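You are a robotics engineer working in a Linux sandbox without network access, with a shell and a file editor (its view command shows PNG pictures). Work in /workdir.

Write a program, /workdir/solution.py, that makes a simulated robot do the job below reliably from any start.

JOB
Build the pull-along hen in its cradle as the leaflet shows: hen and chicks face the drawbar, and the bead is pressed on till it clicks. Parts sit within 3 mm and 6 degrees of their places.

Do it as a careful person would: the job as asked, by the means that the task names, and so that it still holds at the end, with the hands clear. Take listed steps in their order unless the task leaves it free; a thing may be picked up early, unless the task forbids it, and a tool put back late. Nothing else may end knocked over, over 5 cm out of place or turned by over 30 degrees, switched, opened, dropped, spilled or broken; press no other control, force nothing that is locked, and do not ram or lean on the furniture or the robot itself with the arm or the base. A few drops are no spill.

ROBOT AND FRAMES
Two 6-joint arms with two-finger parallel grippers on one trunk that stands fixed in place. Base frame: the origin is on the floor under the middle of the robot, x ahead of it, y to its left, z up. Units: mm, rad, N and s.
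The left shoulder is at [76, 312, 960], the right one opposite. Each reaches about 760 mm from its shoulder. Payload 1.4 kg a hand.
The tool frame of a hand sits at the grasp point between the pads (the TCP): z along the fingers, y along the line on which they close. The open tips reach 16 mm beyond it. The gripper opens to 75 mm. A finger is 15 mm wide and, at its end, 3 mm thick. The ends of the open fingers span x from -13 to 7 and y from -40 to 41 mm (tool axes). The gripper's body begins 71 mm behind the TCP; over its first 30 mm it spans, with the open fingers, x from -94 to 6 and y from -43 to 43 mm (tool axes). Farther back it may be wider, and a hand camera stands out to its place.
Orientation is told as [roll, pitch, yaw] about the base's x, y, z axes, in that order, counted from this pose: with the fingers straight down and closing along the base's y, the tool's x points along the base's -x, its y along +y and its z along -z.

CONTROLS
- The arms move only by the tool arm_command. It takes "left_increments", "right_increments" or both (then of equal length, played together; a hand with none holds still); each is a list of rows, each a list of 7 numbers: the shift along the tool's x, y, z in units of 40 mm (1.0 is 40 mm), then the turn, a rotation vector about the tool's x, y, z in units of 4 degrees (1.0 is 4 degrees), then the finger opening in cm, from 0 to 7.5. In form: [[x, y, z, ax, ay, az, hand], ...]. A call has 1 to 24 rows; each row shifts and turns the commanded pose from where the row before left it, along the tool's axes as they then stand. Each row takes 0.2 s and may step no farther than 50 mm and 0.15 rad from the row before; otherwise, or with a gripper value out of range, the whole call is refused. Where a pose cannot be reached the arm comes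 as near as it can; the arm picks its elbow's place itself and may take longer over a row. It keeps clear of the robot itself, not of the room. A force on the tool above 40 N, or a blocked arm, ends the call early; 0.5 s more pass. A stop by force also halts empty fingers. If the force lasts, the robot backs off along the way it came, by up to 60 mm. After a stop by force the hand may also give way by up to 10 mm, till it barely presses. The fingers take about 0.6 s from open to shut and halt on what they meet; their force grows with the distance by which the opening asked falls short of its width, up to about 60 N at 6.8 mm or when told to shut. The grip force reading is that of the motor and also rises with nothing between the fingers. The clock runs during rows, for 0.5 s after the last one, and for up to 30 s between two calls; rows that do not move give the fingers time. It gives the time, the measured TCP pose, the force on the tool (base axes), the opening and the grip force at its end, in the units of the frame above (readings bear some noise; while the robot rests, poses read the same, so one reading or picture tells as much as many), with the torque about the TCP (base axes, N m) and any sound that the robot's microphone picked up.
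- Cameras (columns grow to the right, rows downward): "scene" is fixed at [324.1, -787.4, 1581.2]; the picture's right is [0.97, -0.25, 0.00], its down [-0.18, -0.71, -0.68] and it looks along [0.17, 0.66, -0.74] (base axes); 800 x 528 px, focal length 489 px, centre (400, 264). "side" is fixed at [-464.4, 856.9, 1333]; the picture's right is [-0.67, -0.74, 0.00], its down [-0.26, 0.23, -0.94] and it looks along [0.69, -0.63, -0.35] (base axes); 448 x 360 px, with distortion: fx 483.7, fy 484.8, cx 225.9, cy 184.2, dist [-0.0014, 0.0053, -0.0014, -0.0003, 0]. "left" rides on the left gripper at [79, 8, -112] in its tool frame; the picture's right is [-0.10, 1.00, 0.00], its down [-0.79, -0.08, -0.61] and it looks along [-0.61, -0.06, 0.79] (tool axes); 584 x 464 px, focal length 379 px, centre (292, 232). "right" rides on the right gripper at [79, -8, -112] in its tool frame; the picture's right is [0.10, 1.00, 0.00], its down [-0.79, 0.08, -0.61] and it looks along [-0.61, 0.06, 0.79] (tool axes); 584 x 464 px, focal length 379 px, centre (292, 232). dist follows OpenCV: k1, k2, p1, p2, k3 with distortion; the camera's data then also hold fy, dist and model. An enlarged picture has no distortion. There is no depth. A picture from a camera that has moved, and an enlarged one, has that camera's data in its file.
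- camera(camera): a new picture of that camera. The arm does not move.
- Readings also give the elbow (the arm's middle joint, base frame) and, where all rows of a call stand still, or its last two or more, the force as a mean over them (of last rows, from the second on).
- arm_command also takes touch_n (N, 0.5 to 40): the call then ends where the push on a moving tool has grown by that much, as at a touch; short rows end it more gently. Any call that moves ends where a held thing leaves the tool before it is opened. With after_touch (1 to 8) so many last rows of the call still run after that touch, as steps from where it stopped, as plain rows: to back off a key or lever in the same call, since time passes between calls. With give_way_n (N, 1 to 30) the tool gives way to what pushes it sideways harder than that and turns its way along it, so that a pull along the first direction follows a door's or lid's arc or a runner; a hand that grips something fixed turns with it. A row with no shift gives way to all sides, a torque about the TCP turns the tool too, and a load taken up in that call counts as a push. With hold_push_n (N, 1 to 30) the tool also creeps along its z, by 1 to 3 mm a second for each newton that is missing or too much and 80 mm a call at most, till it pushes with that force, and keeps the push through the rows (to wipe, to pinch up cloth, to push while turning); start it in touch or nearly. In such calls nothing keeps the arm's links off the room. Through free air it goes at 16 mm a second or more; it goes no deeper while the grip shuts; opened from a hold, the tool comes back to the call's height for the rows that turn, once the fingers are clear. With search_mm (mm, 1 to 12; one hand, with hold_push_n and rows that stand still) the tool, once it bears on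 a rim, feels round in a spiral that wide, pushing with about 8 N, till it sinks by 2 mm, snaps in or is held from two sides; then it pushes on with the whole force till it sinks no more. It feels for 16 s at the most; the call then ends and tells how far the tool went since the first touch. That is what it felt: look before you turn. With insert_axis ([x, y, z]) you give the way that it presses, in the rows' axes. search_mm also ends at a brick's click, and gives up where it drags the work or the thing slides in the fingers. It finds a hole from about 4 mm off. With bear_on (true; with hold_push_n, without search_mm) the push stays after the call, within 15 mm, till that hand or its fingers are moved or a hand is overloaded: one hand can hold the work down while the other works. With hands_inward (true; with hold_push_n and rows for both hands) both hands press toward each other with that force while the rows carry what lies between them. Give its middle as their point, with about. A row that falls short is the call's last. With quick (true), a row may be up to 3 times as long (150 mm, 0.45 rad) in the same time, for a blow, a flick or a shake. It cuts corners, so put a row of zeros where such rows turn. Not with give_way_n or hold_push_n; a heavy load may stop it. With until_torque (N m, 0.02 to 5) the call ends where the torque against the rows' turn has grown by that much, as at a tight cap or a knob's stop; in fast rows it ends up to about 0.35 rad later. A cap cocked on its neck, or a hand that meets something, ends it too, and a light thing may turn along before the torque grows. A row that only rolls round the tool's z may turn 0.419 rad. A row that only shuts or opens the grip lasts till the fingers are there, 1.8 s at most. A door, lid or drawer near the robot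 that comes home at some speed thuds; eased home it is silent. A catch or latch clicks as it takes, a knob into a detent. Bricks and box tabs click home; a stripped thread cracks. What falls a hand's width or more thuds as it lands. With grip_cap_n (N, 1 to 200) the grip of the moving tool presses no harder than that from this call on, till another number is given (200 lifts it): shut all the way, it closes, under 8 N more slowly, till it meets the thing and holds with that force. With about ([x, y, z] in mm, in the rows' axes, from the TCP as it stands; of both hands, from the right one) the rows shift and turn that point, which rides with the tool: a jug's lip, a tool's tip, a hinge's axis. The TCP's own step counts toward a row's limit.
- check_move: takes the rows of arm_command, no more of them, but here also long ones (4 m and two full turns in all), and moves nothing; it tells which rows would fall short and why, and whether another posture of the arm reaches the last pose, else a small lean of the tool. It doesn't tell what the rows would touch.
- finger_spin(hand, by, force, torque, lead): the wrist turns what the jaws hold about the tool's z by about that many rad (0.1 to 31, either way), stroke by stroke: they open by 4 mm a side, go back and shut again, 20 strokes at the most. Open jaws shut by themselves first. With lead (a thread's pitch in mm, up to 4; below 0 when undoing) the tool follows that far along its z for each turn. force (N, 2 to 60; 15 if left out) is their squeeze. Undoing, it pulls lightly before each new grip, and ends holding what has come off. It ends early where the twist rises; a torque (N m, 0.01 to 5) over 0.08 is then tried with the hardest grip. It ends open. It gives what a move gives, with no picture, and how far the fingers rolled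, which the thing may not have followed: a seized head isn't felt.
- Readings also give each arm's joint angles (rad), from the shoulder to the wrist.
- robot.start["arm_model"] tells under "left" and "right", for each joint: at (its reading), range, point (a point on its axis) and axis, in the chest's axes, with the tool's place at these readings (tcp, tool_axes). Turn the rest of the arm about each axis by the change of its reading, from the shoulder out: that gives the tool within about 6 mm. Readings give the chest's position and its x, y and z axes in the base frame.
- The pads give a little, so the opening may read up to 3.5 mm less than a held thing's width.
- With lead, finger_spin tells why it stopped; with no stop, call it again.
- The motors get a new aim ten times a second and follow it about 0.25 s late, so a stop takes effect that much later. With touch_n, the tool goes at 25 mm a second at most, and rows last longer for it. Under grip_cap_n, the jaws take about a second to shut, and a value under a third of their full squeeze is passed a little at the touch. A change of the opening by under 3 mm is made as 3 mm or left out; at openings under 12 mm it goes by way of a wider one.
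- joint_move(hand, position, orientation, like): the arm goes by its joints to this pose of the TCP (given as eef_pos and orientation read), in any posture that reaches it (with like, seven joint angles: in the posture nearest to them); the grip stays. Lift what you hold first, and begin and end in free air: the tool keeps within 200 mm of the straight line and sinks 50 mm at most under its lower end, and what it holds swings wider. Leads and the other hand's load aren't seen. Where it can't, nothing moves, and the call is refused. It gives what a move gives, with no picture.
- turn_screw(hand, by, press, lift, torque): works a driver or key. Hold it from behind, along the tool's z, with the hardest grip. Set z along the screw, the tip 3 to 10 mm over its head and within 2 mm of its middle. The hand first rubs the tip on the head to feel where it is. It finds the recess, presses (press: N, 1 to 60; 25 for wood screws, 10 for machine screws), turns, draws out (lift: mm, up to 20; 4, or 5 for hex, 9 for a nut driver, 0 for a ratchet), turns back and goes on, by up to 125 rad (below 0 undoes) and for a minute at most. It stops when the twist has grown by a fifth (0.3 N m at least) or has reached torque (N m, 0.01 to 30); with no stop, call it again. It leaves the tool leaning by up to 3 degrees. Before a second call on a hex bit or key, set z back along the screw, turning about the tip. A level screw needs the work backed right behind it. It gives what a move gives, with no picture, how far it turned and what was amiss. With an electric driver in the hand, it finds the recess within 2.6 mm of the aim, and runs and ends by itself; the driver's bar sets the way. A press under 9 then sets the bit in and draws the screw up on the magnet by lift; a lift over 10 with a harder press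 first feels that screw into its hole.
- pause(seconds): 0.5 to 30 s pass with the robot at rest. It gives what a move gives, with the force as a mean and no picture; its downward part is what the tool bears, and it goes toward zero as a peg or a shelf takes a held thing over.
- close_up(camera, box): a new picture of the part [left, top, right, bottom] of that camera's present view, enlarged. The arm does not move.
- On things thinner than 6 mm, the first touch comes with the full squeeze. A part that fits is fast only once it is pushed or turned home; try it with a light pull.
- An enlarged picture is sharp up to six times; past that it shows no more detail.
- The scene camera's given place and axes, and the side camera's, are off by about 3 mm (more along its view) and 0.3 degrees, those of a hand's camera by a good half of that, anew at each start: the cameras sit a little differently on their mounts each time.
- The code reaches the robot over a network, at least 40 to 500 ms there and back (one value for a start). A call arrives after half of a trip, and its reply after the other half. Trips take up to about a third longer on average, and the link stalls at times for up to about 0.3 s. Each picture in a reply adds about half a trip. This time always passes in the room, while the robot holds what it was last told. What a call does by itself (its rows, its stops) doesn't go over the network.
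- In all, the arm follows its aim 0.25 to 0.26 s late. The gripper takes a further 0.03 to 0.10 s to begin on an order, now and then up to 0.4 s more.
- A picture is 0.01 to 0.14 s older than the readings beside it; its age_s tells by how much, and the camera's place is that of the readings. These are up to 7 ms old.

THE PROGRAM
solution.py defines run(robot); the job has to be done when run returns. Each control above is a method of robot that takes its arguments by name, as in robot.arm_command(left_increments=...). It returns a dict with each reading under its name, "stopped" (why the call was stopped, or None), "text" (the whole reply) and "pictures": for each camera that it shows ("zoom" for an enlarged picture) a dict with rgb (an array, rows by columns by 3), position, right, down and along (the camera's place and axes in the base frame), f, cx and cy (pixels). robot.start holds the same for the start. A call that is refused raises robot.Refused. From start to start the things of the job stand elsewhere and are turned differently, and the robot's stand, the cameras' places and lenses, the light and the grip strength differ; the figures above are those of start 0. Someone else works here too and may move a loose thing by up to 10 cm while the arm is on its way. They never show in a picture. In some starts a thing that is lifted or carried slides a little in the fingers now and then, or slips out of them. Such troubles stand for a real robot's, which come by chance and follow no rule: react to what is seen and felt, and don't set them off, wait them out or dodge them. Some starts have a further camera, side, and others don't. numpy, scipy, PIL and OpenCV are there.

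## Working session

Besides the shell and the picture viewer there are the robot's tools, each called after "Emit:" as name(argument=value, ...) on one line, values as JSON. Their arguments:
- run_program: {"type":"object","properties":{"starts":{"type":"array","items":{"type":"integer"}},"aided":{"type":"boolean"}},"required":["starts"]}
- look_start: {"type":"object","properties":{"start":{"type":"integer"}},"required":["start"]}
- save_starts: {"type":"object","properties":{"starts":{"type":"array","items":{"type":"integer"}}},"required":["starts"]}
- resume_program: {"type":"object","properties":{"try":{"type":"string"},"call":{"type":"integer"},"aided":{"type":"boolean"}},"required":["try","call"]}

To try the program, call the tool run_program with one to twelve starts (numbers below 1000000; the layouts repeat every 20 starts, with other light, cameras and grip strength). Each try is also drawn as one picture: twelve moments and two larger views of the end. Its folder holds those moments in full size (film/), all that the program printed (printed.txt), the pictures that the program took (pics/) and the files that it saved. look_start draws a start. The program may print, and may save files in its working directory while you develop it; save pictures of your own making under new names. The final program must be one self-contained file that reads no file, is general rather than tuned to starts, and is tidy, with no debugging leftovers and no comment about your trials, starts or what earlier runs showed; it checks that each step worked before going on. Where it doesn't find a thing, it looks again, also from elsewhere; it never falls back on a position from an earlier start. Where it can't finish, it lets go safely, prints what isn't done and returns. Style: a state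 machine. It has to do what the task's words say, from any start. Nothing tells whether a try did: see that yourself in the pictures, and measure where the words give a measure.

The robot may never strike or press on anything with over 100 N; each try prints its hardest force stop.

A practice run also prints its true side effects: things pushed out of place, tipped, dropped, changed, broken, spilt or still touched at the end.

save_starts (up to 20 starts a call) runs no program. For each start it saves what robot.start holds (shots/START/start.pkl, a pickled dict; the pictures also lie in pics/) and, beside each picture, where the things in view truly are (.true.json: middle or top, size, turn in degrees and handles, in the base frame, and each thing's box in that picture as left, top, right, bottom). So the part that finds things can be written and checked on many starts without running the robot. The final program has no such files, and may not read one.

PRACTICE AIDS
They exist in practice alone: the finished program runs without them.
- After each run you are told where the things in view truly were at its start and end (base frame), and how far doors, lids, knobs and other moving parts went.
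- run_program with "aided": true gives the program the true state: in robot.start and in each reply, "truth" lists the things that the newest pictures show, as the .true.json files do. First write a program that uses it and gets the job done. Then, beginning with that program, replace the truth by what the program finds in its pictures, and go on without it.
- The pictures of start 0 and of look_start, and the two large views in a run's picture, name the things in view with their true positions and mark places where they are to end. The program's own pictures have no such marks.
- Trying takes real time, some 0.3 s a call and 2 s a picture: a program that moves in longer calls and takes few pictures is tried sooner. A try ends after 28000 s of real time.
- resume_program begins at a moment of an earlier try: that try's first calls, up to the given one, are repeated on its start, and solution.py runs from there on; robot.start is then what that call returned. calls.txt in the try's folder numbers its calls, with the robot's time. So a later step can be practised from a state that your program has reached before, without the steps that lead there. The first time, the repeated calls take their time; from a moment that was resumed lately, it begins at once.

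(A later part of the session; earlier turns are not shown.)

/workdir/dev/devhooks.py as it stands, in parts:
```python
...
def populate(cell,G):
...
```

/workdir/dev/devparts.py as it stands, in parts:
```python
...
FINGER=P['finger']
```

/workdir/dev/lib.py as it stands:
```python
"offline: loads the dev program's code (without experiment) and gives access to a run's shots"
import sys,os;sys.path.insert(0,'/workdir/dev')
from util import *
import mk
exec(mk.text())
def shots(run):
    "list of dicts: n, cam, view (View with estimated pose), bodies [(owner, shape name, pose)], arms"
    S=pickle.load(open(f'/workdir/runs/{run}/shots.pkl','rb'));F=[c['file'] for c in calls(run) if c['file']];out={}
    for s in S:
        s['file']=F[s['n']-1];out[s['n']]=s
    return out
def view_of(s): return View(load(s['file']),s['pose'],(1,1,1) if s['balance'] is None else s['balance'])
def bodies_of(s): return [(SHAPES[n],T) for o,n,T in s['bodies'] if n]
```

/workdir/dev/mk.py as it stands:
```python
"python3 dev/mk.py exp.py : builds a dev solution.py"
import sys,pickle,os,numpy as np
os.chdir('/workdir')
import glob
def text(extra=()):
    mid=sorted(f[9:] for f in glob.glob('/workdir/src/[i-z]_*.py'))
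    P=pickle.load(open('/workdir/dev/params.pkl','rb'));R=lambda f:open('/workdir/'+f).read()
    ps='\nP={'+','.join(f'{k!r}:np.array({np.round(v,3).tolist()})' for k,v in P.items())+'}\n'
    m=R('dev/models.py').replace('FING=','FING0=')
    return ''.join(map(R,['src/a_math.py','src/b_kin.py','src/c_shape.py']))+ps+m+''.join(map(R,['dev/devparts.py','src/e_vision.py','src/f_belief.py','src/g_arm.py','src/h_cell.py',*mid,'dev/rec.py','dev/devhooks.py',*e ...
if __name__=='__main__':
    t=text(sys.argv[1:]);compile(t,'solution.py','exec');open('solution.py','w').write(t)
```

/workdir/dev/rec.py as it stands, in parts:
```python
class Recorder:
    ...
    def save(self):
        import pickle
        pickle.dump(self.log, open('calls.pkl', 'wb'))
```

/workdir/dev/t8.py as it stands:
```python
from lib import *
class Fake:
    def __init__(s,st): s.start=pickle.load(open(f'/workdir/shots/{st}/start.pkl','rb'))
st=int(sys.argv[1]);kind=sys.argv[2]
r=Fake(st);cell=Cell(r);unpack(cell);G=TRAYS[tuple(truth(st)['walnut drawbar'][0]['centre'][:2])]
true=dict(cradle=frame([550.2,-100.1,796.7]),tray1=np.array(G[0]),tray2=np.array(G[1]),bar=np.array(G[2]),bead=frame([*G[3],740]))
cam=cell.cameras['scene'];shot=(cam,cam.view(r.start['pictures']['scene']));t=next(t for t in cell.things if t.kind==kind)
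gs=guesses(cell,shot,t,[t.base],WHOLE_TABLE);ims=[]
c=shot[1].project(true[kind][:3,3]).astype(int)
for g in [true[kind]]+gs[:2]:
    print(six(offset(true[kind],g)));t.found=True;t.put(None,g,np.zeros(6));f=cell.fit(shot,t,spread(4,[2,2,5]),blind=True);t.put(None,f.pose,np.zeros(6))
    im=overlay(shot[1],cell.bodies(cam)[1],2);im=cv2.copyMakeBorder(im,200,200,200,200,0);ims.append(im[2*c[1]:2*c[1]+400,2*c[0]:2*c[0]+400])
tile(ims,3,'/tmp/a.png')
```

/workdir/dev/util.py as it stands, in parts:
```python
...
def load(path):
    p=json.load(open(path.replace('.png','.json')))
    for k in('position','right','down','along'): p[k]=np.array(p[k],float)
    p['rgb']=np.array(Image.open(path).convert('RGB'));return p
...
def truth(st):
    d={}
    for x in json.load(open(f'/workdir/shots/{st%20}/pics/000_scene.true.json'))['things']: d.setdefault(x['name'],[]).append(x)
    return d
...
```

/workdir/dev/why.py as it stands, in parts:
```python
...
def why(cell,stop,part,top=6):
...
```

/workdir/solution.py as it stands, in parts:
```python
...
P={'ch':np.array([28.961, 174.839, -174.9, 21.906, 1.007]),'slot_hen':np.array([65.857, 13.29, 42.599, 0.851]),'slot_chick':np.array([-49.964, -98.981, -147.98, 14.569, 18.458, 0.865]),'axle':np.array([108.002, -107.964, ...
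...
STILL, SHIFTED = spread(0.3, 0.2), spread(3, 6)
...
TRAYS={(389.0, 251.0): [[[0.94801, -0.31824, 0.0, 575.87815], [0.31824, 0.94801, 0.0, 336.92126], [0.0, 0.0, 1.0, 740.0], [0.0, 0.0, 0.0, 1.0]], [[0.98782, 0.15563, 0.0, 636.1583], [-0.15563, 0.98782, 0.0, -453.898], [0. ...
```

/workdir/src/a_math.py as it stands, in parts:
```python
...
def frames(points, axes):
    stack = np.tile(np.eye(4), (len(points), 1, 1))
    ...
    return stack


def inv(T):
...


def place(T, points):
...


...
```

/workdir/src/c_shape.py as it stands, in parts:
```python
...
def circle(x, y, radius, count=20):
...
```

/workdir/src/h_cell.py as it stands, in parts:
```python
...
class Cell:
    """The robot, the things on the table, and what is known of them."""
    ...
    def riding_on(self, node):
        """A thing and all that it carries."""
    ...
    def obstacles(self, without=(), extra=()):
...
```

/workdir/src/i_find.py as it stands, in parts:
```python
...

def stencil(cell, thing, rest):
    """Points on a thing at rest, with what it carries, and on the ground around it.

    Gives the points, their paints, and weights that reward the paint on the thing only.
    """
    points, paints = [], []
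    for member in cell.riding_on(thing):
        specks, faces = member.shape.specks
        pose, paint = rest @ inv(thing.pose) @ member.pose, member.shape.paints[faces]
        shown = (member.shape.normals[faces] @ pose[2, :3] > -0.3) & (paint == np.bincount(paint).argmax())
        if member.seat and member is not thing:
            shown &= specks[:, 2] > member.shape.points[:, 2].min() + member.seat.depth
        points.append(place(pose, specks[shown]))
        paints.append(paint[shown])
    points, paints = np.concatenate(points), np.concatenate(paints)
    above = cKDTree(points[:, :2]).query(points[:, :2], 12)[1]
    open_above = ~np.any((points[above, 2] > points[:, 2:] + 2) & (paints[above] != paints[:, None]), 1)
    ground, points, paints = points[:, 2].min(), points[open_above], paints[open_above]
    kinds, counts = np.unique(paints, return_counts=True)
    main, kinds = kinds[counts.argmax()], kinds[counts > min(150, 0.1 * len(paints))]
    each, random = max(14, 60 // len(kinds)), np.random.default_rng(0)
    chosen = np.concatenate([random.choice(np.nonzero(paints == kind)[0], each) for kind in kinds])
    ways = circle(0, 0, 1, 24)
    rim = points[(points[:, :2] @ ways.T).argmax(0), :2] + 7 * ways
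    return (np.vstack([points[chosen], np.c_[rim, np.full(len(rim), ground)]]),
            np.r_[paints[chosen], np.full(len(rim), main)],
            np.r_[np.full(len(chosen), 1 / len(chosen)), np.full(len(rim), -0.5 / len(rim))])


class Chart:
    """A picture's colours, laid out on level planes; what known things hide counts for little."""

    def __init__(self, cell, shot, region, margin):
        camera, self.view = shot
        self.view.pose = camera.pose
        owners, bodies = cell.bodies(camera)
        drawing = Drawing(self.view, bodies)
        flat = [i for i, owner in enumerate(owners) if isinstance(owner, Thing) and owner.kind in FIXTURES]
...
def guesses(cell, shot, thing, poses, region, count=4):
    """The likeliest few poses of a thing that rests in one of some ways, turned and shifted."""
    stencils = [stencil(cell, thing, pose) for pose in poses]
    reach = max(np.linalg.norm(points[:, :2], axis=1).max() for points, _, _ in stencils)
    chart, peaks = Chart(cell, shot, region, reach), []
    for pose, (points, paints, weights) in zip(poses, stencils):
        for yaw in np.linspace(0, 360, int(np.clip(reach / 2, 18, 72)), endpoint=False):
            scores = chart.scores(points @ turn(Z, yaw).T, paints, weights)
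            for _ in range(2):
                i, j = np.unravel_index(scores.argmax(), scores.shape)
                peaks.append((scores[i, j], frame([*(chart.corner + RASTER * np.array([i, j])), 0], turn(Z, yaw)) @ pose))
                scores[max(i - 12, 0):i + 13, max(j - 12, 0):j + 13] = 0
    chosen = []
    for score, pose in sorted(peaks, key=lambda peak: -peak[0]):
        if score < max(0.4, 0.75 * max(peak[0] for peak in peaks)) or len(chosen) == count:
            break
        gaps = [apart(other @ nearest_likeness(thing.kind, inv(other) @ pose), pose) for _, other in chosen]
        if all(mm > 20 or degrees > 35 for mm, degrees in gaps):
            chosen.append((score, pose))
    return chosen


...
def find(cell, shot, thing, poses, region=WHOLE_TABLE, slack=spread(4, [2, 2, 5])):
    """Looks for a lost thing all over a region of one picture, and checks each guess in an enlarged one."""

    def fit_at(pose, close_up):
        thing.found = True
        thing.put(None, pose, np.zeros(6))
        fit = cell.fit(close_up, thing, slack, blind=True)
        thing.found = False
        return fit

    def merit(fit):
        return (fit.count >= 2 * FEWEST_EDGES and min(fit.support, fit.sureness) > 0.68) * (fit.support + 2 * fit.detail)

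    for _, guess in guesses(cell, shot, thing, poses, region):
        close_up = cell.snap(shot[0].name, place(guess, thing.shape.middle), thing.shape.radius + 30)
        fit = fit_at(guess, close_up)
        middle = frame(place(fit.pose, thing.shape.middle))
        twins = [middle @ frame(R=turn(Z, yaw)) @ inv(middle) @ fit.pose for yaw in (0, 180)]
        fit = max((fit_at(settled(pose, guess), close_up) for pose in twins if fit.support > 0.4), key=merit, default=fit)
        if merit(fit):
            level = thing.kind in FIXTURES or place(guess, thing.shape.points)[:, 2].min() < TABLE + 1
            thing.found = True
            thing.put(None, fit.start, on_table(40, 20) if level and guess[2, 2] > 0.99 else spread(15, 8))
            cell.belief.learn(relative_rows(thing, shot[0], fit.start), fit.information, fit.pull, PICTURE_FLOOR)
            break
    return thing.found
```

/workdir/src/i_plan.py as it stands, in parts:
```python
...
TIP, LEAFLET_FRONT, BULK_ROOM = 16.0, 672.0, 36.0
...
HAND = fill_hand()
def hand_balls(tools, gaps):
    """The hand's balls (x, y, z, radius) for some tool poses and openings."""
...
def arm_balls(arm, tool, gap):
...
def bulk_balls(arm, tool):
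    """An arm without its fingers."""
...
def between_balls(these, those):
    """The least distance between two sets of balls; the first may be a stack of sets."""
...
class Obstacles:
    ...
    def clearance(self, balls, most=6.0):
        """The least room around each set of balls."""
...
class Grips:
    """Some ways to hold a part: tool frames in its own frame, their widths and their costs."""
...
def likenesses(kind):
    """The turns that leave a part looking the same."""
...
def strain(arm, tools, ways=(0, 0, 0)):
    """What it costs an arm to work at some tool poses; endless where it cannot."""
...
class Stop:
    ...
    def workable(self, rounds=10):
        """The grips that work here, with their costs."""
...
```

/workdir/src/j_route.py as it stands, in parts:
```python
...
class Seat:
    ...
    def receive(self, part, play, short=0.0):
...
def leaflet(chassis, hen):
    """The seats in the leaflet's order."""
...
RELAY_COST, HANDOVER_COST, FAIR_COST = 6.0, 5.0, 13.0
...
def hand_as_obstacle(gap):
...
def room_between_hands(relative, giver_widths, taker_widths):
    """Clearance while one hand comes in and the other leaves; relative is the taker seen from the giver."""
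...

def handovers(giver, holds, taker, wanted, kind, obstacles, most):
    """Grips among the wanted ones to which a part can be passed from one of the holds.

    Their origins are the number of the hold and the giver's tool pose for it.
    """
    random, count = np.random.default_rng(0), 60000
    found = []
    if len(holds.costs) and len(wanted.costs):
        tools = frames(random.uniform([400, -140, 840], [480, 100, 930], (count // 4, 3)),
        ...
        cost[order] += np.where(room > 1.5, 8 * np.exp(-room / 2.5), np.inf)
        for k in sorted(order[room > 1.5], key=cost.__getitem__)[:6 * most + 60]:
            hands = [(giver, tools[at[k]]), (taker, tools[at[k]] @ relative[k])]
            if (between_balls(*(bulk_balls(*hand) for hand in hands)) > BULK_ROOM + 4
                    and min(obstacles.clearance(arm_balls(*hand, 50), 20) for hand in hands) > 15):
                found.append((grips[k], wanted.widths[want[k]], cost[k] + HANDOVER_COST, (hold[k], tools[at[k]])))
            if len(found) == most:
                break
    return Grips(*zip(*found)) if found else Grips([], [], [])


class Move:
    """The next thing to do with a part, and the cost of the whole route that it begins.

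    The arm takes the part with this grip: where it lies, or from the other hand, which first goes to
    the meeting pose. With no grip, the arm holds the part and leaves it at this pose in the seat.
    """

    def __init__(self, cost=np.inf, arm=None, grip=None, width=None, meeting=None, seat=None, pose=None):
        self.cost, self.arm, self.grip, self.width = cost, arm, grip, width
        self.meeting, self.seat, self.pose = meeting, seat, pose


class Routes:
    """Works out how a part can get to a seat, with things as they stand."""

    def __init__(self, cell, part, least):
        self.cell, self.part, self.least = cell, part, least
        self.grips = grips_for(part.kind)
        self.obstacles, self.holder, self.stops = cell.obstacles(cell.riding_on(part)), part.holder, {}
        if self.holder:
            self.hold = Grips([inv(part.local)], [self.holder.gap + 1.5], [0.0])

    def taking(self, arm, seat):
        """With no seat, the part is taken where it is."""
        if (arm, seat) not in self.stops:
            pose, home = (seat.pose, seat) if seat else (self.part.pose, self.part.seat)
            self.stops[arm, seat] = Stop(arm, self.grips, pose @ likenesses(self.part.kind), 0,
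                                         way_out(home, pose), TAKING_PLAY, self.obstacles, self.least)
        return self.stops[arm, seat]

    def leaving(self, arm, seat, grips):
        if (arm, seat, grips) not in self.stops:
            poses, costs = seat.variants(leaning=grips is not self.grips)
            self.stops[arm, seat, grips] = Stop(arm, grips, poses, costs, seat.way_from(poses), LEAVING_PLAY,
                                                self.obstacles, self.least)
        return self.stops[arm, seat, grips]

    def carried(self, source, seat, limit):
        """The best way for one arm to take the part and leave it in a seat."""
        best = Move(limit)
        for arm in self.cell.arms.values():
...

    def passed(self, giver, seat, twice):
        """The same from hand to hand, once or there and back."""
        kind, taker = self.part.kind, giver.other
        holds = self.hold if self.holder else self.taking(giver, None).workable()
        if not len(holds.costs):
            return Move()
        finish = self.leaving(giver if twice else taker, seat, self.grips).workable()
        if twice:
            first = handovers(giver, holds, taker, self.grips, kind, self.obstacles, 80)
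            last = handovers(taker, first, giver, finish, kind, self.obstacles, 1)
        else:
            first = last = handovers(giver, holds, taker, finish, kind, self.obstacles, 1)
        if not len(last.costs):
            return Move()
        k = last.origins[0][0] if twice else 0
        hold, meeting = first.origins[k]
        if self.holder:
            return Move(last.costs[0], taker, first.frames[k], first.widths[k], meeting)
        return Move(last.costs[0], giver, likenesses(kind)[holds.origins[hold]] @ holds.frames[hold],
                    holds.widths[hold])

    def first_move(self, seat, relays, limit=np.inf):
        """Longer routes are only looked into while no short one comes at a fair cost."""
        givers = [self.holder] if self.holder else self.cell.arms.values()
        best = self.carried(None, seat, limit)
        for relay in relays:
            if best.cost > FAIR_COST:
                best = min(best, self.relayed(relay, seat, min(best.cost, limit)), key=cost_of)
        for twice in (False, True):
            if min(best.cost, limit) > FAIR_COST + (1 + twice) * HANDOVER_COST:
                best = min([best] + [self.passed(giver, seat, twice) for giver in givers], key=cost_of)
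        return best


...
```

```bash
cd /workdir/dev && sed -i 's/for g in \[true\[kind\]\]+gs\[:2\]:/for g in [true[kind]]+[g[1] for g in gs[:1]]:/' t8.py; for s in 9 10 18 19; do python3 t8.py $s cradle | cut -c1-120; cp /tmp/a.png /tmp/a$s.png; done; python3 - <<'E'
from PIL import Image
import numpy as np
ims=[np.array(Image.open(f'/tmp/a{s}.png'))[:,:800] for s in (9,10,18,19)]
Image.fromarray(np.vstack([np.hstack(ims[:2]),np.hstack(ims[2:])])).save('/tmp/a.png')
E
```

```text
[0. 0. 0. 0. 0. 0.]
    #0 scene cradle exp 73 cnt 63 sup 0.77 sure 0.77 det 0.52 d [ 4.05  2.67 -0.55 -0.41 -0.53 -0.14] sd [1.1  2.4  3.24
[12.8 78.1  0.   0.   0.   5. ]
    #0 scene cradle exp 81 cnt 37 sup 0.47 sure 0.47 det 0.28 d [-7.76  0.18 -1.9  -0.04  0.37 -4.94] sd [1.18 2.52 3.27
[0. 0. 0. 0. 0. 0.]
    #0 scene cradle exp 54 cnt 57 sup 0.97 sure 0.97 det 0.71 d [ 8.59 -2.76  5.17 -0.31 -0.76 -0.22] sd [2.21 1.06 3.15
[   3.8 -182.9    0.     0.     0.    -5. ]
    #0 scene cradle exp 124 cnt 54 sup 0.45 sure 0.39 det 0.29 d [ 5.12 -1.22  3.16 -0.6  -0.47  3.72] sd [2.17 1.35 3.1
[0. 0. 0. 0. 0. 0.]
    #0 scene cradle exp 45 cnt 42 sup 0.98 sure 0.98 det 0.76 d [ 2.95  5.87 -1.23 -0.33 -0.24 -0.3 ] sd [1.71 1.61 3.3 
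[-11.2 168.1   0.    0.    0.   15. ]
    #0 scene cradle exp 104 cnt 24 sup 0.25 sure 0.18 det 0.17 d [-2.37  0.07 -0.9   0.26  0.08 -4.6 ] sd [1.38 1.82 3.4
[0. 0. 0. 0. 0. 0.]
    #0 scene cradle exp 85 cnt 88 sup 0.98 sure 0.98 det 0.75 d [-0.77  0.22  0.02  0.26  0.25 -0.14] sd [0.65 2.66 2.55
[  54.8 -242.9    0.    -0.    -0.  -145. ]
    #0 scene cradle exp 150 cnt 29 sup 0.20 sure 0.13 det 0.12 d [-3.16 -1.06  2.69 -0.45  0.57 -1.92] sd [1.99 1.43 3.0
```

View /tmp/a.png

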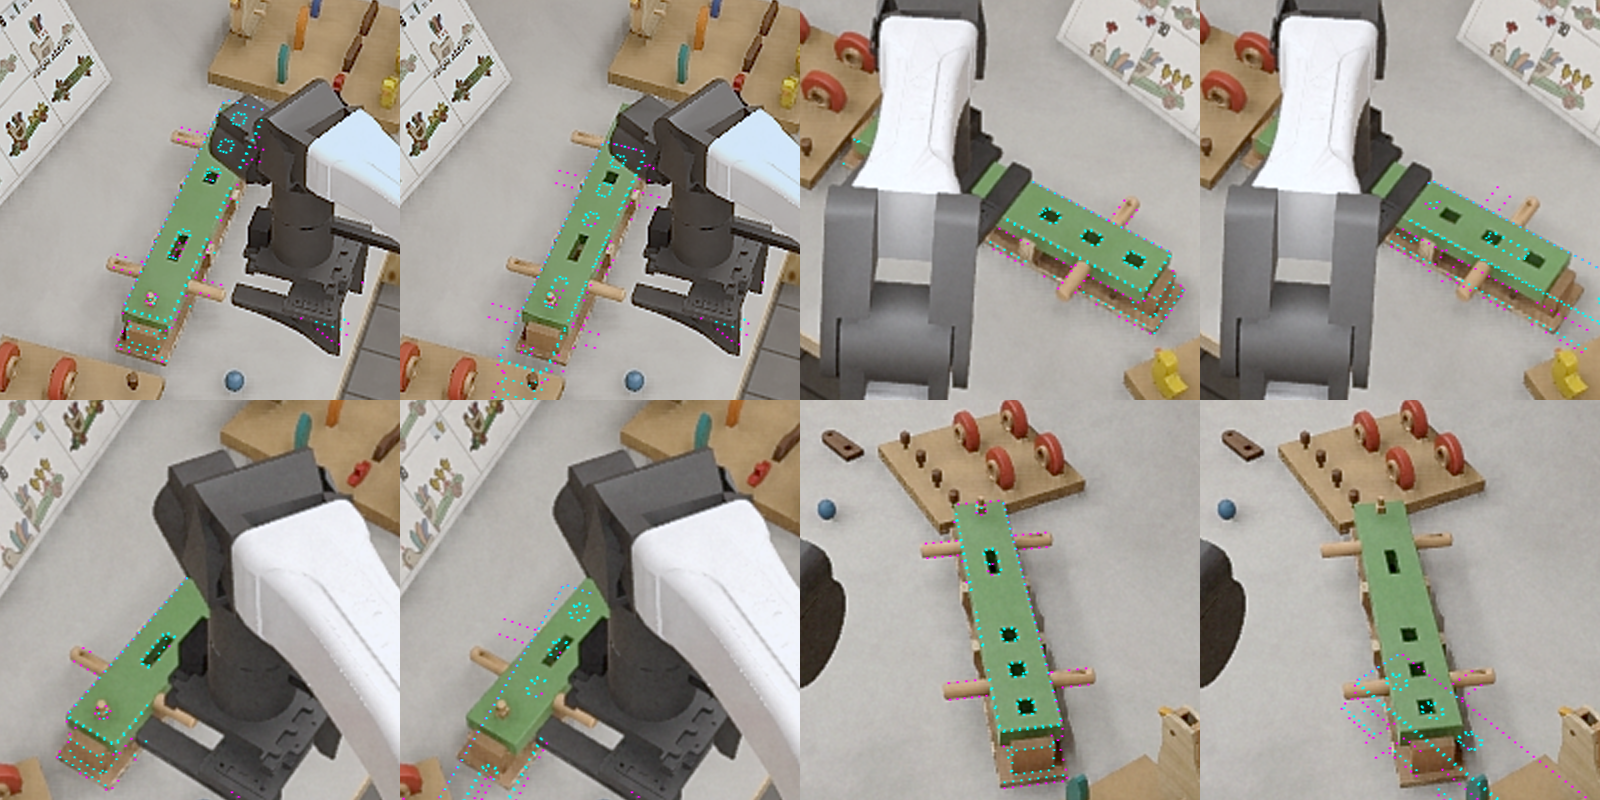

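```bash
cd /workdir && python3 - <<'E'
s=open('src/i_find.py').read()
a=s.index("def stencil(");b=s.index("class Chart")
s=s[:a]+'''def stencil(cell, thing, rest):
    """Points on a thing at rest, with what it carries, and on the ground around it.

    Gives the points, their paints, and weights that reward the paint on the thing only.
    """
    points, paints = [], []
    for member in cell.riding_on(thing):
        specks, faces = member.shape.specks
        pose, paint = rest @ inv(thing.pose) @ member.pose, member.shape.paints[faces]
        shown = (member.shape.normals[faces] @ pose[2, :3] > -0.3) & (paint == np.bincount(paint).argmax())
        if member.seat:
            shown &= specks[:, 2] > member.shape.points[:, 2].min() + member.seat.depth
        if member.kind != "cradle":
            points.append(place(pose, specks[shown]))
            paints.append(paint[shown])
    points, paints = np.concatenate(points), np.concatenate(paints)
    kinds, random = np.unique(paints), np.random.default_rng(0)
    chosen = np.concatenate([random.choice(np.nonzero(paints == kind)[0], max(14, 70 // len(kinds))) for kind in kinds])
    ways = circle(0, 0, 1, 24)
    rim = points[(points[:, :2] @ ways.T).argmax(0), :2] + 7 * ways
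    return (np.vstack([points[chosen], np.c_[rim, np.full(len(rim), points[:, 2].min())]]),
            np.r_[paints[chosen], np.full(len(rim), np.bincount(paints).argmax())],
            np.r_[np.full(len(chosen), 1 / len(chosen)), np.full(len(rim), -0.5 / len(rim))])


'''+s[b:]
s=s.replace("chosen.append((score, pose))","chosen.append(pose)").replace("for _, other in chosen]","for other in chosen]").replace("for _, guess in guesses(","for guess in guesses(")
open('src/i_find.py','w').write(s)
E
cd dev;  python3 findtest.py $(seq 0 19) | cut -d'|' -f1-3; cat /tmp/plan_all.txt | tail -n +12; cat why.py
```

```text
0 cradle 3.5mm 0.1deg 0.4s | tray1 4.1mm 0.1deg 0.8s | tray2 2.8mm 0.0deg 1.0s 
1 cradle 4.4mm 0.3deg 0.3s | tray1 6.5mm 0.4deg 0.7s | tray2 5.7mm 0.5deg 0.8s 
2 cradle 8.0mm 0.4deg 0.3s | tray1 5.6mm 0.2deg 0.8s | tray2 9.1mm 0.3deg 0.8s 
3 cradle 0.6mm 0.0deg 0.3s | tray1 2.2mm 0.0deg 0.8s | tray2 1.9mm 0.1deg 0.9s 
4 cradle 3.8mm 0.1deg 0.3s | tray1 2.6mm 0.1deg 0.7s | tray2 2.2mm 0.2deg 0.8s 
5 cradle 1.0mm 0.0deg 0.3s | tray1 2.1mm 0.1deg 0.7s | tray2 0.4mm 0.2deg 0.7s 
6 cradle 3.9mm 0.0deg 0.3s | tray1 3.9mm 0.1deg 0.7s | tray2 4.1mm 0.2deg 0.9s 
7 cradle 7.8mm 0.2deg 0.3s | tray1 3.3mm 0.4deg 0.7s | tray2 4.5mm 0.3deg 0.9s 
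8 cradle 3.1mm 0.1deg 0.3s | tray1 3.5mm 0.1deg 0.7s | tray2 2.3mm 0.0deg 0.8s 
9 cradle 10.1mm 0.3deg 0.3s | tray1 15.8mm 0.4deg 0.7s | tray2 13.4mm 0.3deg 0.8s 
10 cradle 4.3mm 0.3deg 0.3s | tray1 13.5mm 0.2deg 0.8s | tray2 3.9mm 0.2deg 0.9s 
11 cradle 0.6mm 0.2deg 0.3s | tray1 3.9mm 0.2deg 0.8s | tray2 6.1mm 0.1deg 1.0s 
12 cradle 5.0mm 0.3deg 0.3s | tray1 8.8mm 0.3deg 0.8s | tray2 1.7mm 0.3deg 0.8s 
13 cradle 3.9mm 0.0deg 0.3s | tray1 2.8mm 0.0deg 0.7s | tray2 4.8mm 0.0deg 0.8s 
14 cradle 4.6mm 0.2deg 0.3s | tray1 3.9mm 0.1deg 0.7s | tray2 5.3mm 0.1deg 0.7s 
15 cradle 3.5mm 0.0deg 0.3s | tray1 3.8mm 0.1deg 0.7s | tray2 0.7mm 0.1deg 0.8s 
16 cradle 9.3mm 0.0deg 0.3s | tray1 6.1mm 0.0deg 0.7s | tray2 7.7mm 0.1deg 0.8s 
17 cradle 7.6mm 0.3deg 0.3s | tray1 5.4mm 0.2deg 0.7s | tray2 7.9mm 0.4deg 0.8s 
18 cradle 7.5mm 0.1deg 0.3s | tray1 8.4mm 0.1deg 0.8s | tray2 6.5mm 0.0deg 0.9s 
19 cradle 4.2mm 0.2deg 0.3s | tray1 5.9mm 0.1deg 0.8s | tray2 4.6mm 0.1deg 0.9s 
11 LpR.10 L.3 L.9 L.2 LpR.11 L.3 L(8)6 L.2 L.4 L.3 R.3 RL(8)16 RL.15 R.3 RLR.19 !!.inf R.5 R.1 R.1 R.1 47s
12 LpR.11 L.3 L.9 L.2 R(8)12 L.3 L(8)6 L.2 L.4 L.3 R.3 RL(8)16 RL.14 R.3 R.7 R.5 R.5 R.1 R.1 R.1 35s
13 LpR.10 L.3 L.9 L.2 R(6)6 R.2 L(8)6 L.2 L.4 L.3 R.3 RL(8)16 RL.16 RLR.19 RLR.20 !!.inf R.6 R.1 R.1 R.1 45s
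from diag import *
def why(cell,stop,part,top=6):
    gi,pi=np.nonzero(np.isfinite(stop.cost));sel=np.random.default_rng(0).permutation(len(gi))[:3000];gi,pi=gi[sel],pi[sel]
    if not len(gi): print('   unreachable');return
    tools=stop.poses[pi]@stop.grips.frames[gi];shut=stop.grips.widths[gi]-1.5;wide=shut+1.5+stop.play
    checks=[(tools,wide),(tools,shut),(tools@frame(-.4*BACK_OFF*Z),wide),(tools@frame(-BACK_OFF*Z),wide),(shifted(tools,stop.ways[pi]/2),shut),(shifted(tools,stop.ways[pi]),shut)]
    room=np.array([stop.obstacles.clearance(hand_balls(a,g)) for a,g in checks]);seen=set()
    for k in np.argsort(-room.min(0)):
        key=(round(shut[k]),*np.round(tools[k,:3,2]*3),np.sign(tools[k,0,0]))
        if key in seen: continue
        seen.add(key);c=room[:,k].argmin();B=hand_balls(checks[c][0][k],checks[c][1][k])
        d={t.kind+str(i):cKDTree(place(t.pose,t.shape.cloud)).query(B[:,:3])[0]-B[:,3] for i,t in enumerate(cell.things) if t is not part};d['table']=B[:,2]-B[:,3]-TABLE
        n=min(d,key=lambda n:d[n].min());b=d[n].argmin()
        print(f'   w {shut[k]+1.5:.0f} pose {pi[k]} cost {stop.cost[gi[k],pi[k]]:.1f} dir',tools[k,:3,2],'x',tools[k,:3,0],'tcp',tools[k,:3,3].round(),f'room {room[c,k]:.1f} check {c} {n} ball',HAND[b,:4].round(),'at',B[b,:3].round())
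        if len(seen)>=top: break
if __name__=='__main__':
  for name in sys.argv[2:]:
    cell,seats,seat,parts=upto(int(sys.argv[1]),name);print(name)
    R=Routes(cell,parts[0],.4)
    for arm in cell.arms.values(): print(' ',arm.side);why(cell,R.stop(arm,seat,False),parts[0])
```

```bash
cd /workdir/dev && cat > diag.py <<'E'
from lib import *
class Fake:
    def __init__(s,st): s.start=pickle.load(open(f'/workdir/shots/{st}/start.pkl','rb'))
def upto(st,name):
    cell=Cell(Fake(st));populate(cell,TRAYS[tuple(truth(st)['walnut drawbar'][0]['centre'][:2])])
    seats=leaflet(cell.chassis,cell.parts['hen'][0])
    for s in seats:
        parts=[p for p in cell.parts[s.kind] if p.seat is None or p.seat.name=='tray']
        if s.name==name: return cell,seats,s,parts
        s.receive(parts[0],STILL)
E
python3 - <<'E'
s=open('/workdir/dev/why.py').read()
s=s[:s.index("if __name__")]+"""if __name__=='__main__':
  for name in sys.argv[2:]:
    cell,seats,seat,parts=upto(int(sys.argv[1]),name);print(name)
    R=Routes(cell,parts[0],.4)
    for arm in cell.arms.values():
        for what,stop in(('take',R.taking(arm,None)),('leave',R.leaving(arm,seat,R.grips))):
            w=stop.workable();print(' ',arm.side,what,len(w.costs),np.sort(w.costs)[:5]);why(cell,stop,parts[0],4)
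    t=time.time();m=R.first_move(seat,[]);print(m.cost,time.time()-t)
"""
open('/workdir/dev/why.py','w').write(s)
E
python3 why.py 7 'teal feather'
```

```text
teal feather
  left take 0 []
   unreachable
  left leave 13 [1.38 1.4  1.73 1.91 1.93]
   w 10 pose 0 cost 1.3 dir [ 0.   -0.87 -0.5 ] x [ 0.    0.5  -0.87] tcp [550. -30. 924.] room 6.0 check 0 hen12 ball [  3.   6. -18.   5.] at [564. -13. 930.]
   w 10 pose 0 cost 1.9 dir [ 0.   -0.84 -0.54] x [ 0.    0.54 -0.84] tcp [550. -30. 924.] room 6.0 check 0 hen12 ball [  3.   6. -18.   5.] at [564. -13. 932.]
   w 10 pose 0 cost 3.5 dir [ 0.   -0.81 -0.59] x [ 0.    0.59 -0.81] tcp [550. -30. 925.] room 6.0 check 0 orange14 ball [-4.  2. 15.  2.] at [560. -44. 919.]
  right take 227 [0.5  0.5  0.5  0.51 0.51]
   w 10 pose 0 cost 0.6 dir [ 0.   -0.41 -0.91] x [ 0.01 -0.91  0.41] tcp [ 551. -405.  816.] room 6.0 check 0 tray23 ball [-4.  2. 15.  2.] at [ 540. -408.  801.]
   w 10 pose 0 cost 3.8 dir [-0.    0.36 -0.93] x [ 0.01 -0.93 -0.36] tcp [ 551. -413.  798.] room 6.0 check 0 tray23 ball [ 5.  2. 15.  2.] at [ 540. -413.  782.]
   w 10 pose 0 cost 0.8 dir [ 0.01 -0.67 -0.74] x [-0.01  0.74 -0.67] tcp [ 551. -400.  796.] room 6.0 check 0 chassis1 ball [  80.    8. -112.   17.] at [ 558. -266.  825.]
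   w 21 pose 0 cost 0.6 dir [ 0.16  0.   -0.99] x [-0.99 -0.01 -0.16] tcp [ 548. -409.  807.] room 6.0 check 0 tray23 ball [ 5. -2. 15.  2.] at [ 545. -426.  791.]
  right leave 10 [3.26 3.3  3.37 3.68 3.75]
   w 10 pose 0 cost 4.7 dir [ 0.    0.71 -0.71] x [ 0.   -0.71 -0.71] tcp [550. -48. 926.] room 4.3 check 1 orange14 ball [ 4. -4. -9.  4.] at [558. -57. 930.]
   w 10 pose 0 cost 4.2 dir [ 0.    0.84 -0.54] x [ 0.   -0.54 -0.84] tcp [550. -49. 924.] room 1.0 check 1 orange14 ball [  4.   5. -13.   4.] at [541. -62. 929.]
inf 2.4730498790740967
```

```bash
cd /workdir/dev && cat > t10.py <<'E'
from diag import *
import inspect
src=open('/workdir/src/j_route.py').read();a=src.index('def handovers');b=src.index('class Move')
src=src[a:b].replace("    return Grips(*zip(*found))","        print('   HO',giver.side,len(holds.costs),len(wanted.costs),'finite',np.isfinite(cost).sum(),'checked',len(order),'room',(room>1.5).sum(),'found',len(found),[round(f[2],1) for f in found[:3]])\n    return Grips(*zip(*found))")
exec(src)
for st in sys.argv[2:]:
    cell,seats,seat,parts=upto(int(st),sys.argv[1]);R=Routes(cell,parts[0],.4);print(st,R.first_move(seat,[]).cost)
E
python3 t10.py 'teal feather' 7 3
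```

```text
7 inf
3 20.311937770222187
```

```bash
cd /workdir/dev && sed -i 's/^exec(src)/import lib;exec(src,lib.__dict__)/' t10.py && python3 t10.py 'teal feather' 7 3
```

```text
   HO right 227 13 finite 15132 checked 3000 room 0 found 0 []
   HO right 227 1920 finite 4868 checked 3000 room 48 found 17 [np.float64(8.6), np.float64(8.6), np.float64(8.8)]
   HO left 17 10 finite 2701 checked 3000 room 291 found 0 []
7 inf
   HO right 16 13 finite 20609 checked 3000 room 0 found 0 []
   HO right 16 1920 finite 4471 checked 3000 room 38 found 18 [np.float64(9.1), np.float64(9.3), np.float64(9.3)]
   HO left 18 10 finite 677 checked 1122 room 677 found 1 [np.float64(20.3)]
3 20.311937770222187
```

```bash
cd /workdir && python3 - <<'E'
s=open('src/j_route.py').read()
a=s.index("def handovers(");b=s.index("class Routes:")
s=s[:a]+'''class Move:
    """The next thing to do with a part, and the cost of the whole route that it begins.

    The arm takes the part with this grip: where it lies, or from the other hand, which first goes to
    the meeting pose. With no grip, the arm holds the part and leaves it at this pose in the seat.
    """

    def __init__(self, cost=np.inf, arm=None, grip=None, width=None, meeting=None, seat=None, pose=None):
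        self.cost, self.arm, self.grip, self.width = cost, arm, grip, width
        self.meeting, self.seat, self.pose = meeting, seat, pose


def draw(costs, count):
    """Numbers drawn at random, the cheap ones more often."""
    odds = np.exp((costs.min() - costs) / 2)
    return np.random.default_rng(len(costs)).choice(len(costs), count, p=odds / odds.sum())


def grip_pairs(holds, wanted, kind):
    """Pairs of grips that leave each other room: the hold's number, the other grip, its width, their cost."""
    turns = likenesses(kind)
    picks = np.c_[draw(holds.costs, 15000), draw(wanted.costs, 15000)[::-1], draw(np.zeros(len(turns)), 15000)]
    hold, want, twin = np.unique(picks, axis=0).T
    grips, cost = turns[twin] @ wanted.frames[want], holds.costs[hold] + wanted.costs[want]
    relative = np.linalg.inv(holds.frames)[hold] @ grips
    palms = hand_balls(relative, 0 * cost)[:, HAND[:, 4] == 0]
    good = np.nonzero(hand_as_obstacle(30).clearance(palms[:, ::2], BULK_ROOM + 6) > BULK_ROOM + 5)[0]
    good = good[np.argsort(cost[good])[:4000]]
    room = room_between_hands(relative[good], holds.widths[hold[good]], wanted.widths[want[good]])
    cost[good] += 8 * np.exp(-room / 2.5)
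    good = good[room > 1.5]
    return hold[good], grips[good], wanted.widths[want[good]], cost[good]


def handovers(giver, holds, wanted, kind, obstacles, most):
    """The best moves by which the other hand gets a wanted grip, by the number of the giver's hold."""
    found = {}
    if not (len(holds.costs) and len(wanted.costs)):
        return found
    hold, grips, widths, costs = grip_pairs(holds, wanted, kind)
    if not len(costs):
        return found
    random = np.random.default_rng(0)
    tools = frames(random.uniform([380, -160, 830], [480, 120, 930], (15000, 3)),
                   Rotation.random(15000, random_state=0).as_matrix())
    effort = strain(giver, tools) + (tools[:, 2, 3] - 830) / 90 + np.where(tools[:, 2, 2] < 0.3, 0, np.inf)
    at, pair = draw(2 * effort, 60000), draw(costs, 60000)
    takers = tools[at] @ (np.linalg.inv(holds.frames)[hold] @ grips)[pair]
    cost = costs[pair] + effort[at] + strain(giver.other, takers) + HANDOVER_COST
    fresh = (k for k in np.argsort(cost)[:np.isfinite(cost).sum()] if hold[pair[k]] not in found)
    for k in itertools.islice(fresh, 5 * most + 300):
        hands = [(giver, tools[at[k]]), (giver.other, takers[k])]
        if (between_balls(*(bulk_balls(*hand) for hand in hands)) > BULK_ROOM
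                and min(obstacles.clearance(arm_balls(*hand, 50), 20) for hand in hands) > 15):
            found[hold[pair[k]]] = Move(cost[k], giver.other, grips[pair[k]], widths[pair[k]], tools[at[k]])
            if len(found) == most:
                break
    return found


'''+s[b:]
a=s.index("    def passed(");b=s.index("    def first_move(")
s=s[:a]+'''    def passed(self, giver, seat, twice):
        """The same from hand to hand, once or there and back."""
        kind = self.part.kind
        holds = self.hold if self.holder else self.taking(giver, None).workable()
        if not len(holds.costs):
            return Move()
        wanted = self.leaving(giver if twice else giver.other, seat, self.grips).workable()
        if twice:
            back = handovers(giver.other, self.grips, wanted, kind, self.obstacles, 120)
            wanted = Grips(self.grips.frames[[*back]], self.grips.widths[[*back]], [*map(cost_of, back.values())])
        for hold, move in handovers(giver, holds, wanted, kind, self.obstacles, 1).items():
            if self.holder:
                return move
            return Move(move.cost, giver, likenesses(kind)[holds.origins[hold]] @ holds.frames[hold], holds.widths[hold])
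        return Move()

'''+s[b:]
open('src/j_route.py','w').write(s)
E
cd dev; cat > t10.py <<'E'
from diag import *
src=open('/workdir/src/j_route.py').read();a=src.index('def handovers');b=src.index('class Routes')
src=src[a:b].replace("                break\n","                break\n    print('   HO',giver.side,len(holds.costs),len(wanted.costs),'pairs',len(costs),'finite',np.isfinite(cost).sum(),'found',len(found),[round(float(f.cost),1) for f in list(found.values())[:3]])\n")
import lib;exec(src,lib.__dict__)
for st in sys.argv[2:]:
    t=time.time();cell,seats,seat,parts=upto(int(st),sys.argv[1]);R=Routes(cell,parts[0],.4);print(st,R.first_move(seat,[]).cost,time.time()-t)
E
python3 t10.py 'teal feather' 7 3 4 8;python3 t10.py 'orange feather' 7; python3 t10.py 'right wing' 7 6;  python3 t10.py 'left wing' 7; tail -n +15 /tmp/plan_all.txt
```

```text
   HO left 1920 10 pairs 1134 finite 1223 found 120 [10.8, 10.8, 10.9]
   HO right 227 120 pairs 2377 finite 239 found 1 [19.8]
7 19.77642890441436 4.047439098358154
   HO left 1920 10 pairs 1134 finite 1223 found 120 [10.8, 10.8, 10.9]
   HO right 16 120 pairs 1204 finite 947 found 1 [20.4]
3 20.35469631691896 1.8251433372497559
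   HO left 1920 10 pairs 1134 finite 1223 found 120 [10.8, 10.8, 10.9]
   HO right 234 120 pairs 2437 finite 480 found 1 [19.4]
4 19.43359598881859 2.6536450386047363
   HO left 1920 10 pairs 1134 finite 1223 found 120 [10.8, 10.8, 10.9]
   HO right 273 120 pairs 2530 finite 656 found 1 [19.2]
8 19.211995174232104 2.994021415710449
   HO left 1842 45 pairs 1585 finite 1483 found 120 [8.7, 8.7, 8.7]
   HO right 207 120 pairs 2396 finite 253 found 1 [18.4]
7 18.41282495013558 4.327415466308594
   HO right 229 6 pairs 37 finite 8794 found 1 [15.8]
7 15.817837374343437 3.5174405574798584
   HO left 6770 9 pairs 416 finite 557 found 89 [16.8, 17.0, 17.0]
   HO right 141 89 pairs 1344 finite 2844 found 1 [26.8]
6 26.82063536563858 3.9318182468414307
   HO right 141 461 pairs 269 finite 2561 found 1 [14.7]
7 14.680635548389906 5.016475677490234
14 LpR.10 L.3 L.9 L.2 R(8)8 R.3 L(8)6 L.2 L.4 L.3 R.3 RL(8)16 RL(6)17 R.8 !!.inf !!.inf R.6 R.1 R.1 R.1 40s
15 LpR.10 L.3 L.9 L.1 R(6)6 R.2 L(8)6 L.2 L.4 L.3 R.4 !!.inf RL.16 !!.inf RLR.18 RLR.20 R.6 R.1 R.1 R.1 45s
```

```bash
cd /workdir && pkill -f plantest; grep -h -i "snap\|click\|thud" runs/01[3-9]*/log.txt | sort | uniq -c | sort -rn | head; grep -h -i "stopped" runs/01*/log.txt | grep -v "stopped None" | cut -c1-250 | sort | uniq | head -12; cd dev; python3 -c "
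from lib import *
for k in('henx','wingx','wing','sock','ten_feather','ten_comb','ten_chick','ten_hen','slot_hen','slot_chick','tray1','tray2','cradle','bead','post','barh','flat'): print(k,P[k].round(1).tolist())
print(FINGER.round(1))"
```

```text
      2     SAID heard: thud
      1   RAW left {'hold_push_n': 14} dt 3.0 moved [-0.45  0.25 -1.69] F [-1.6  1.4 15.7] stopped None ['heard: snap']
    STOP right stopped in row 1 (right hand): the held thing left the tool; the commanded pose is now the measured one
    STOP right stopped in row 4 (right hand): the held thing left the tool; the commanded pose is now the measured one
    print('  RAW',a.side,{k:(np.round(v,2).tolist()) for k,v in kw.items()},'dt %.1f'%(r['t']-t0),'moved',a.pose[:3,3]-p0[:3,3],'F',np.array(r[a.side+'_ft_force']),'stopped',r['stopped'],extra)
    raise Setback(f"the {self.side} arm was stopped: {reply['stopped']}")
  RAW left {'hold_push_n': 15, 'search_mm': 3} dt 62.7 moved [ -0.2  -0.8 -15.4] F [-3.9  2.9  3.3] stopped stopped in row 3 (left hand): it sank and bears again, or is held from two sides; the commanded pose is now the measured one ["left joints all
  RAW left {'hold_push_n': 8, 'search_mm': 3} dt 7.7 moved [ 2.08 -2.43 -7.42] F [ 2.2 -0.9  3. ] stopped stopped in row 3 (left hand): it sank and bears again, or is held from two sides; the commanded pose is now the measured one ['the left tool wen
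<run_path>.Setback: the right arm was stopped: stopped in row 5 (right hand): the held thing left the tool; the commanded pose is now the measured one
henx [10.4, 5.3, 0.9, 18.0, -8.0, 46.6, 3.5, 25.0, 1.2, 45.1, 105.0, 3.0]
wingx [5.0, 1.0, 13.0, 4.3, 0.5]
wing [[27.8, -6.5], [28.4, 3.4], [21.4, 14.5], [7.4, 17.6], [-12.4, 11.7], [-29.6, 12.6], [-22.9, -4.2], [-11.7, -15.5], [5.3, -18.0], [20.3, -14.5]]
sock [38.0, -3.4, -20.8, -38.8, 10.8]
ten_feather [11.0, 14.0, 1.5, 2.0]
ten_comb [11.4, 10.9, 1.4, 1.9]
ten_chick [17.2, 15.6, 1.5, 1.8]
ten_hen [41.5, 16.0, 1.5, 2.0, 6.2]
slot_hen [65.9, 13.3, 42.6, 0.9]
slot_chick [-50.0, -99.0, -148.0, 14.6, 18.5, 0.9]
tray1 [-105.3, 94.8, -142.0, 48.1, 16.8]
tray2 [-244.4, 26.0, -111.5, 98.4, 21.9]
cradle [31.3, 194.5, -57.2, -48.4, 19.3, 186.8, 161.7, -14.4, 24.0, -62.0, 8.0, 38.0, -10.0]
bead [[7.6, 0.0], [10.1, 4.0], [11.2, 9.6], [10.6, 15.4], [6.9, 20.8]]
post [154.8, 9.9, 9.7, 4.0, 19.9, 1.0]
barh [8.9, 0.3, 10.9, 0.3, 42.3, 4.0, 0.3]
flat [4.9, 0.7]
[[ 16.   -3.9   6.7   0.    2.8]
 [ 11.   -8.6   6.7   0.    3.6]
 [  6.  -13.1   6.7   0.    4.6]
 [ -5.  -23.2   6.7   0.5   6.3]
 [-15.  -32.1   6.7   1.1   9.1]
 [-25.  -41.    6.7   1.8  13.5]
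 [-35.  -51.6   6.7   2.4  17.6]
 [-45.  -68.    6.7   2.9  21.8]
 [-50.  -86.7   6.7   3.3  23.8]
 [-58.  -94.    6.7   3.7  27. ]]
```

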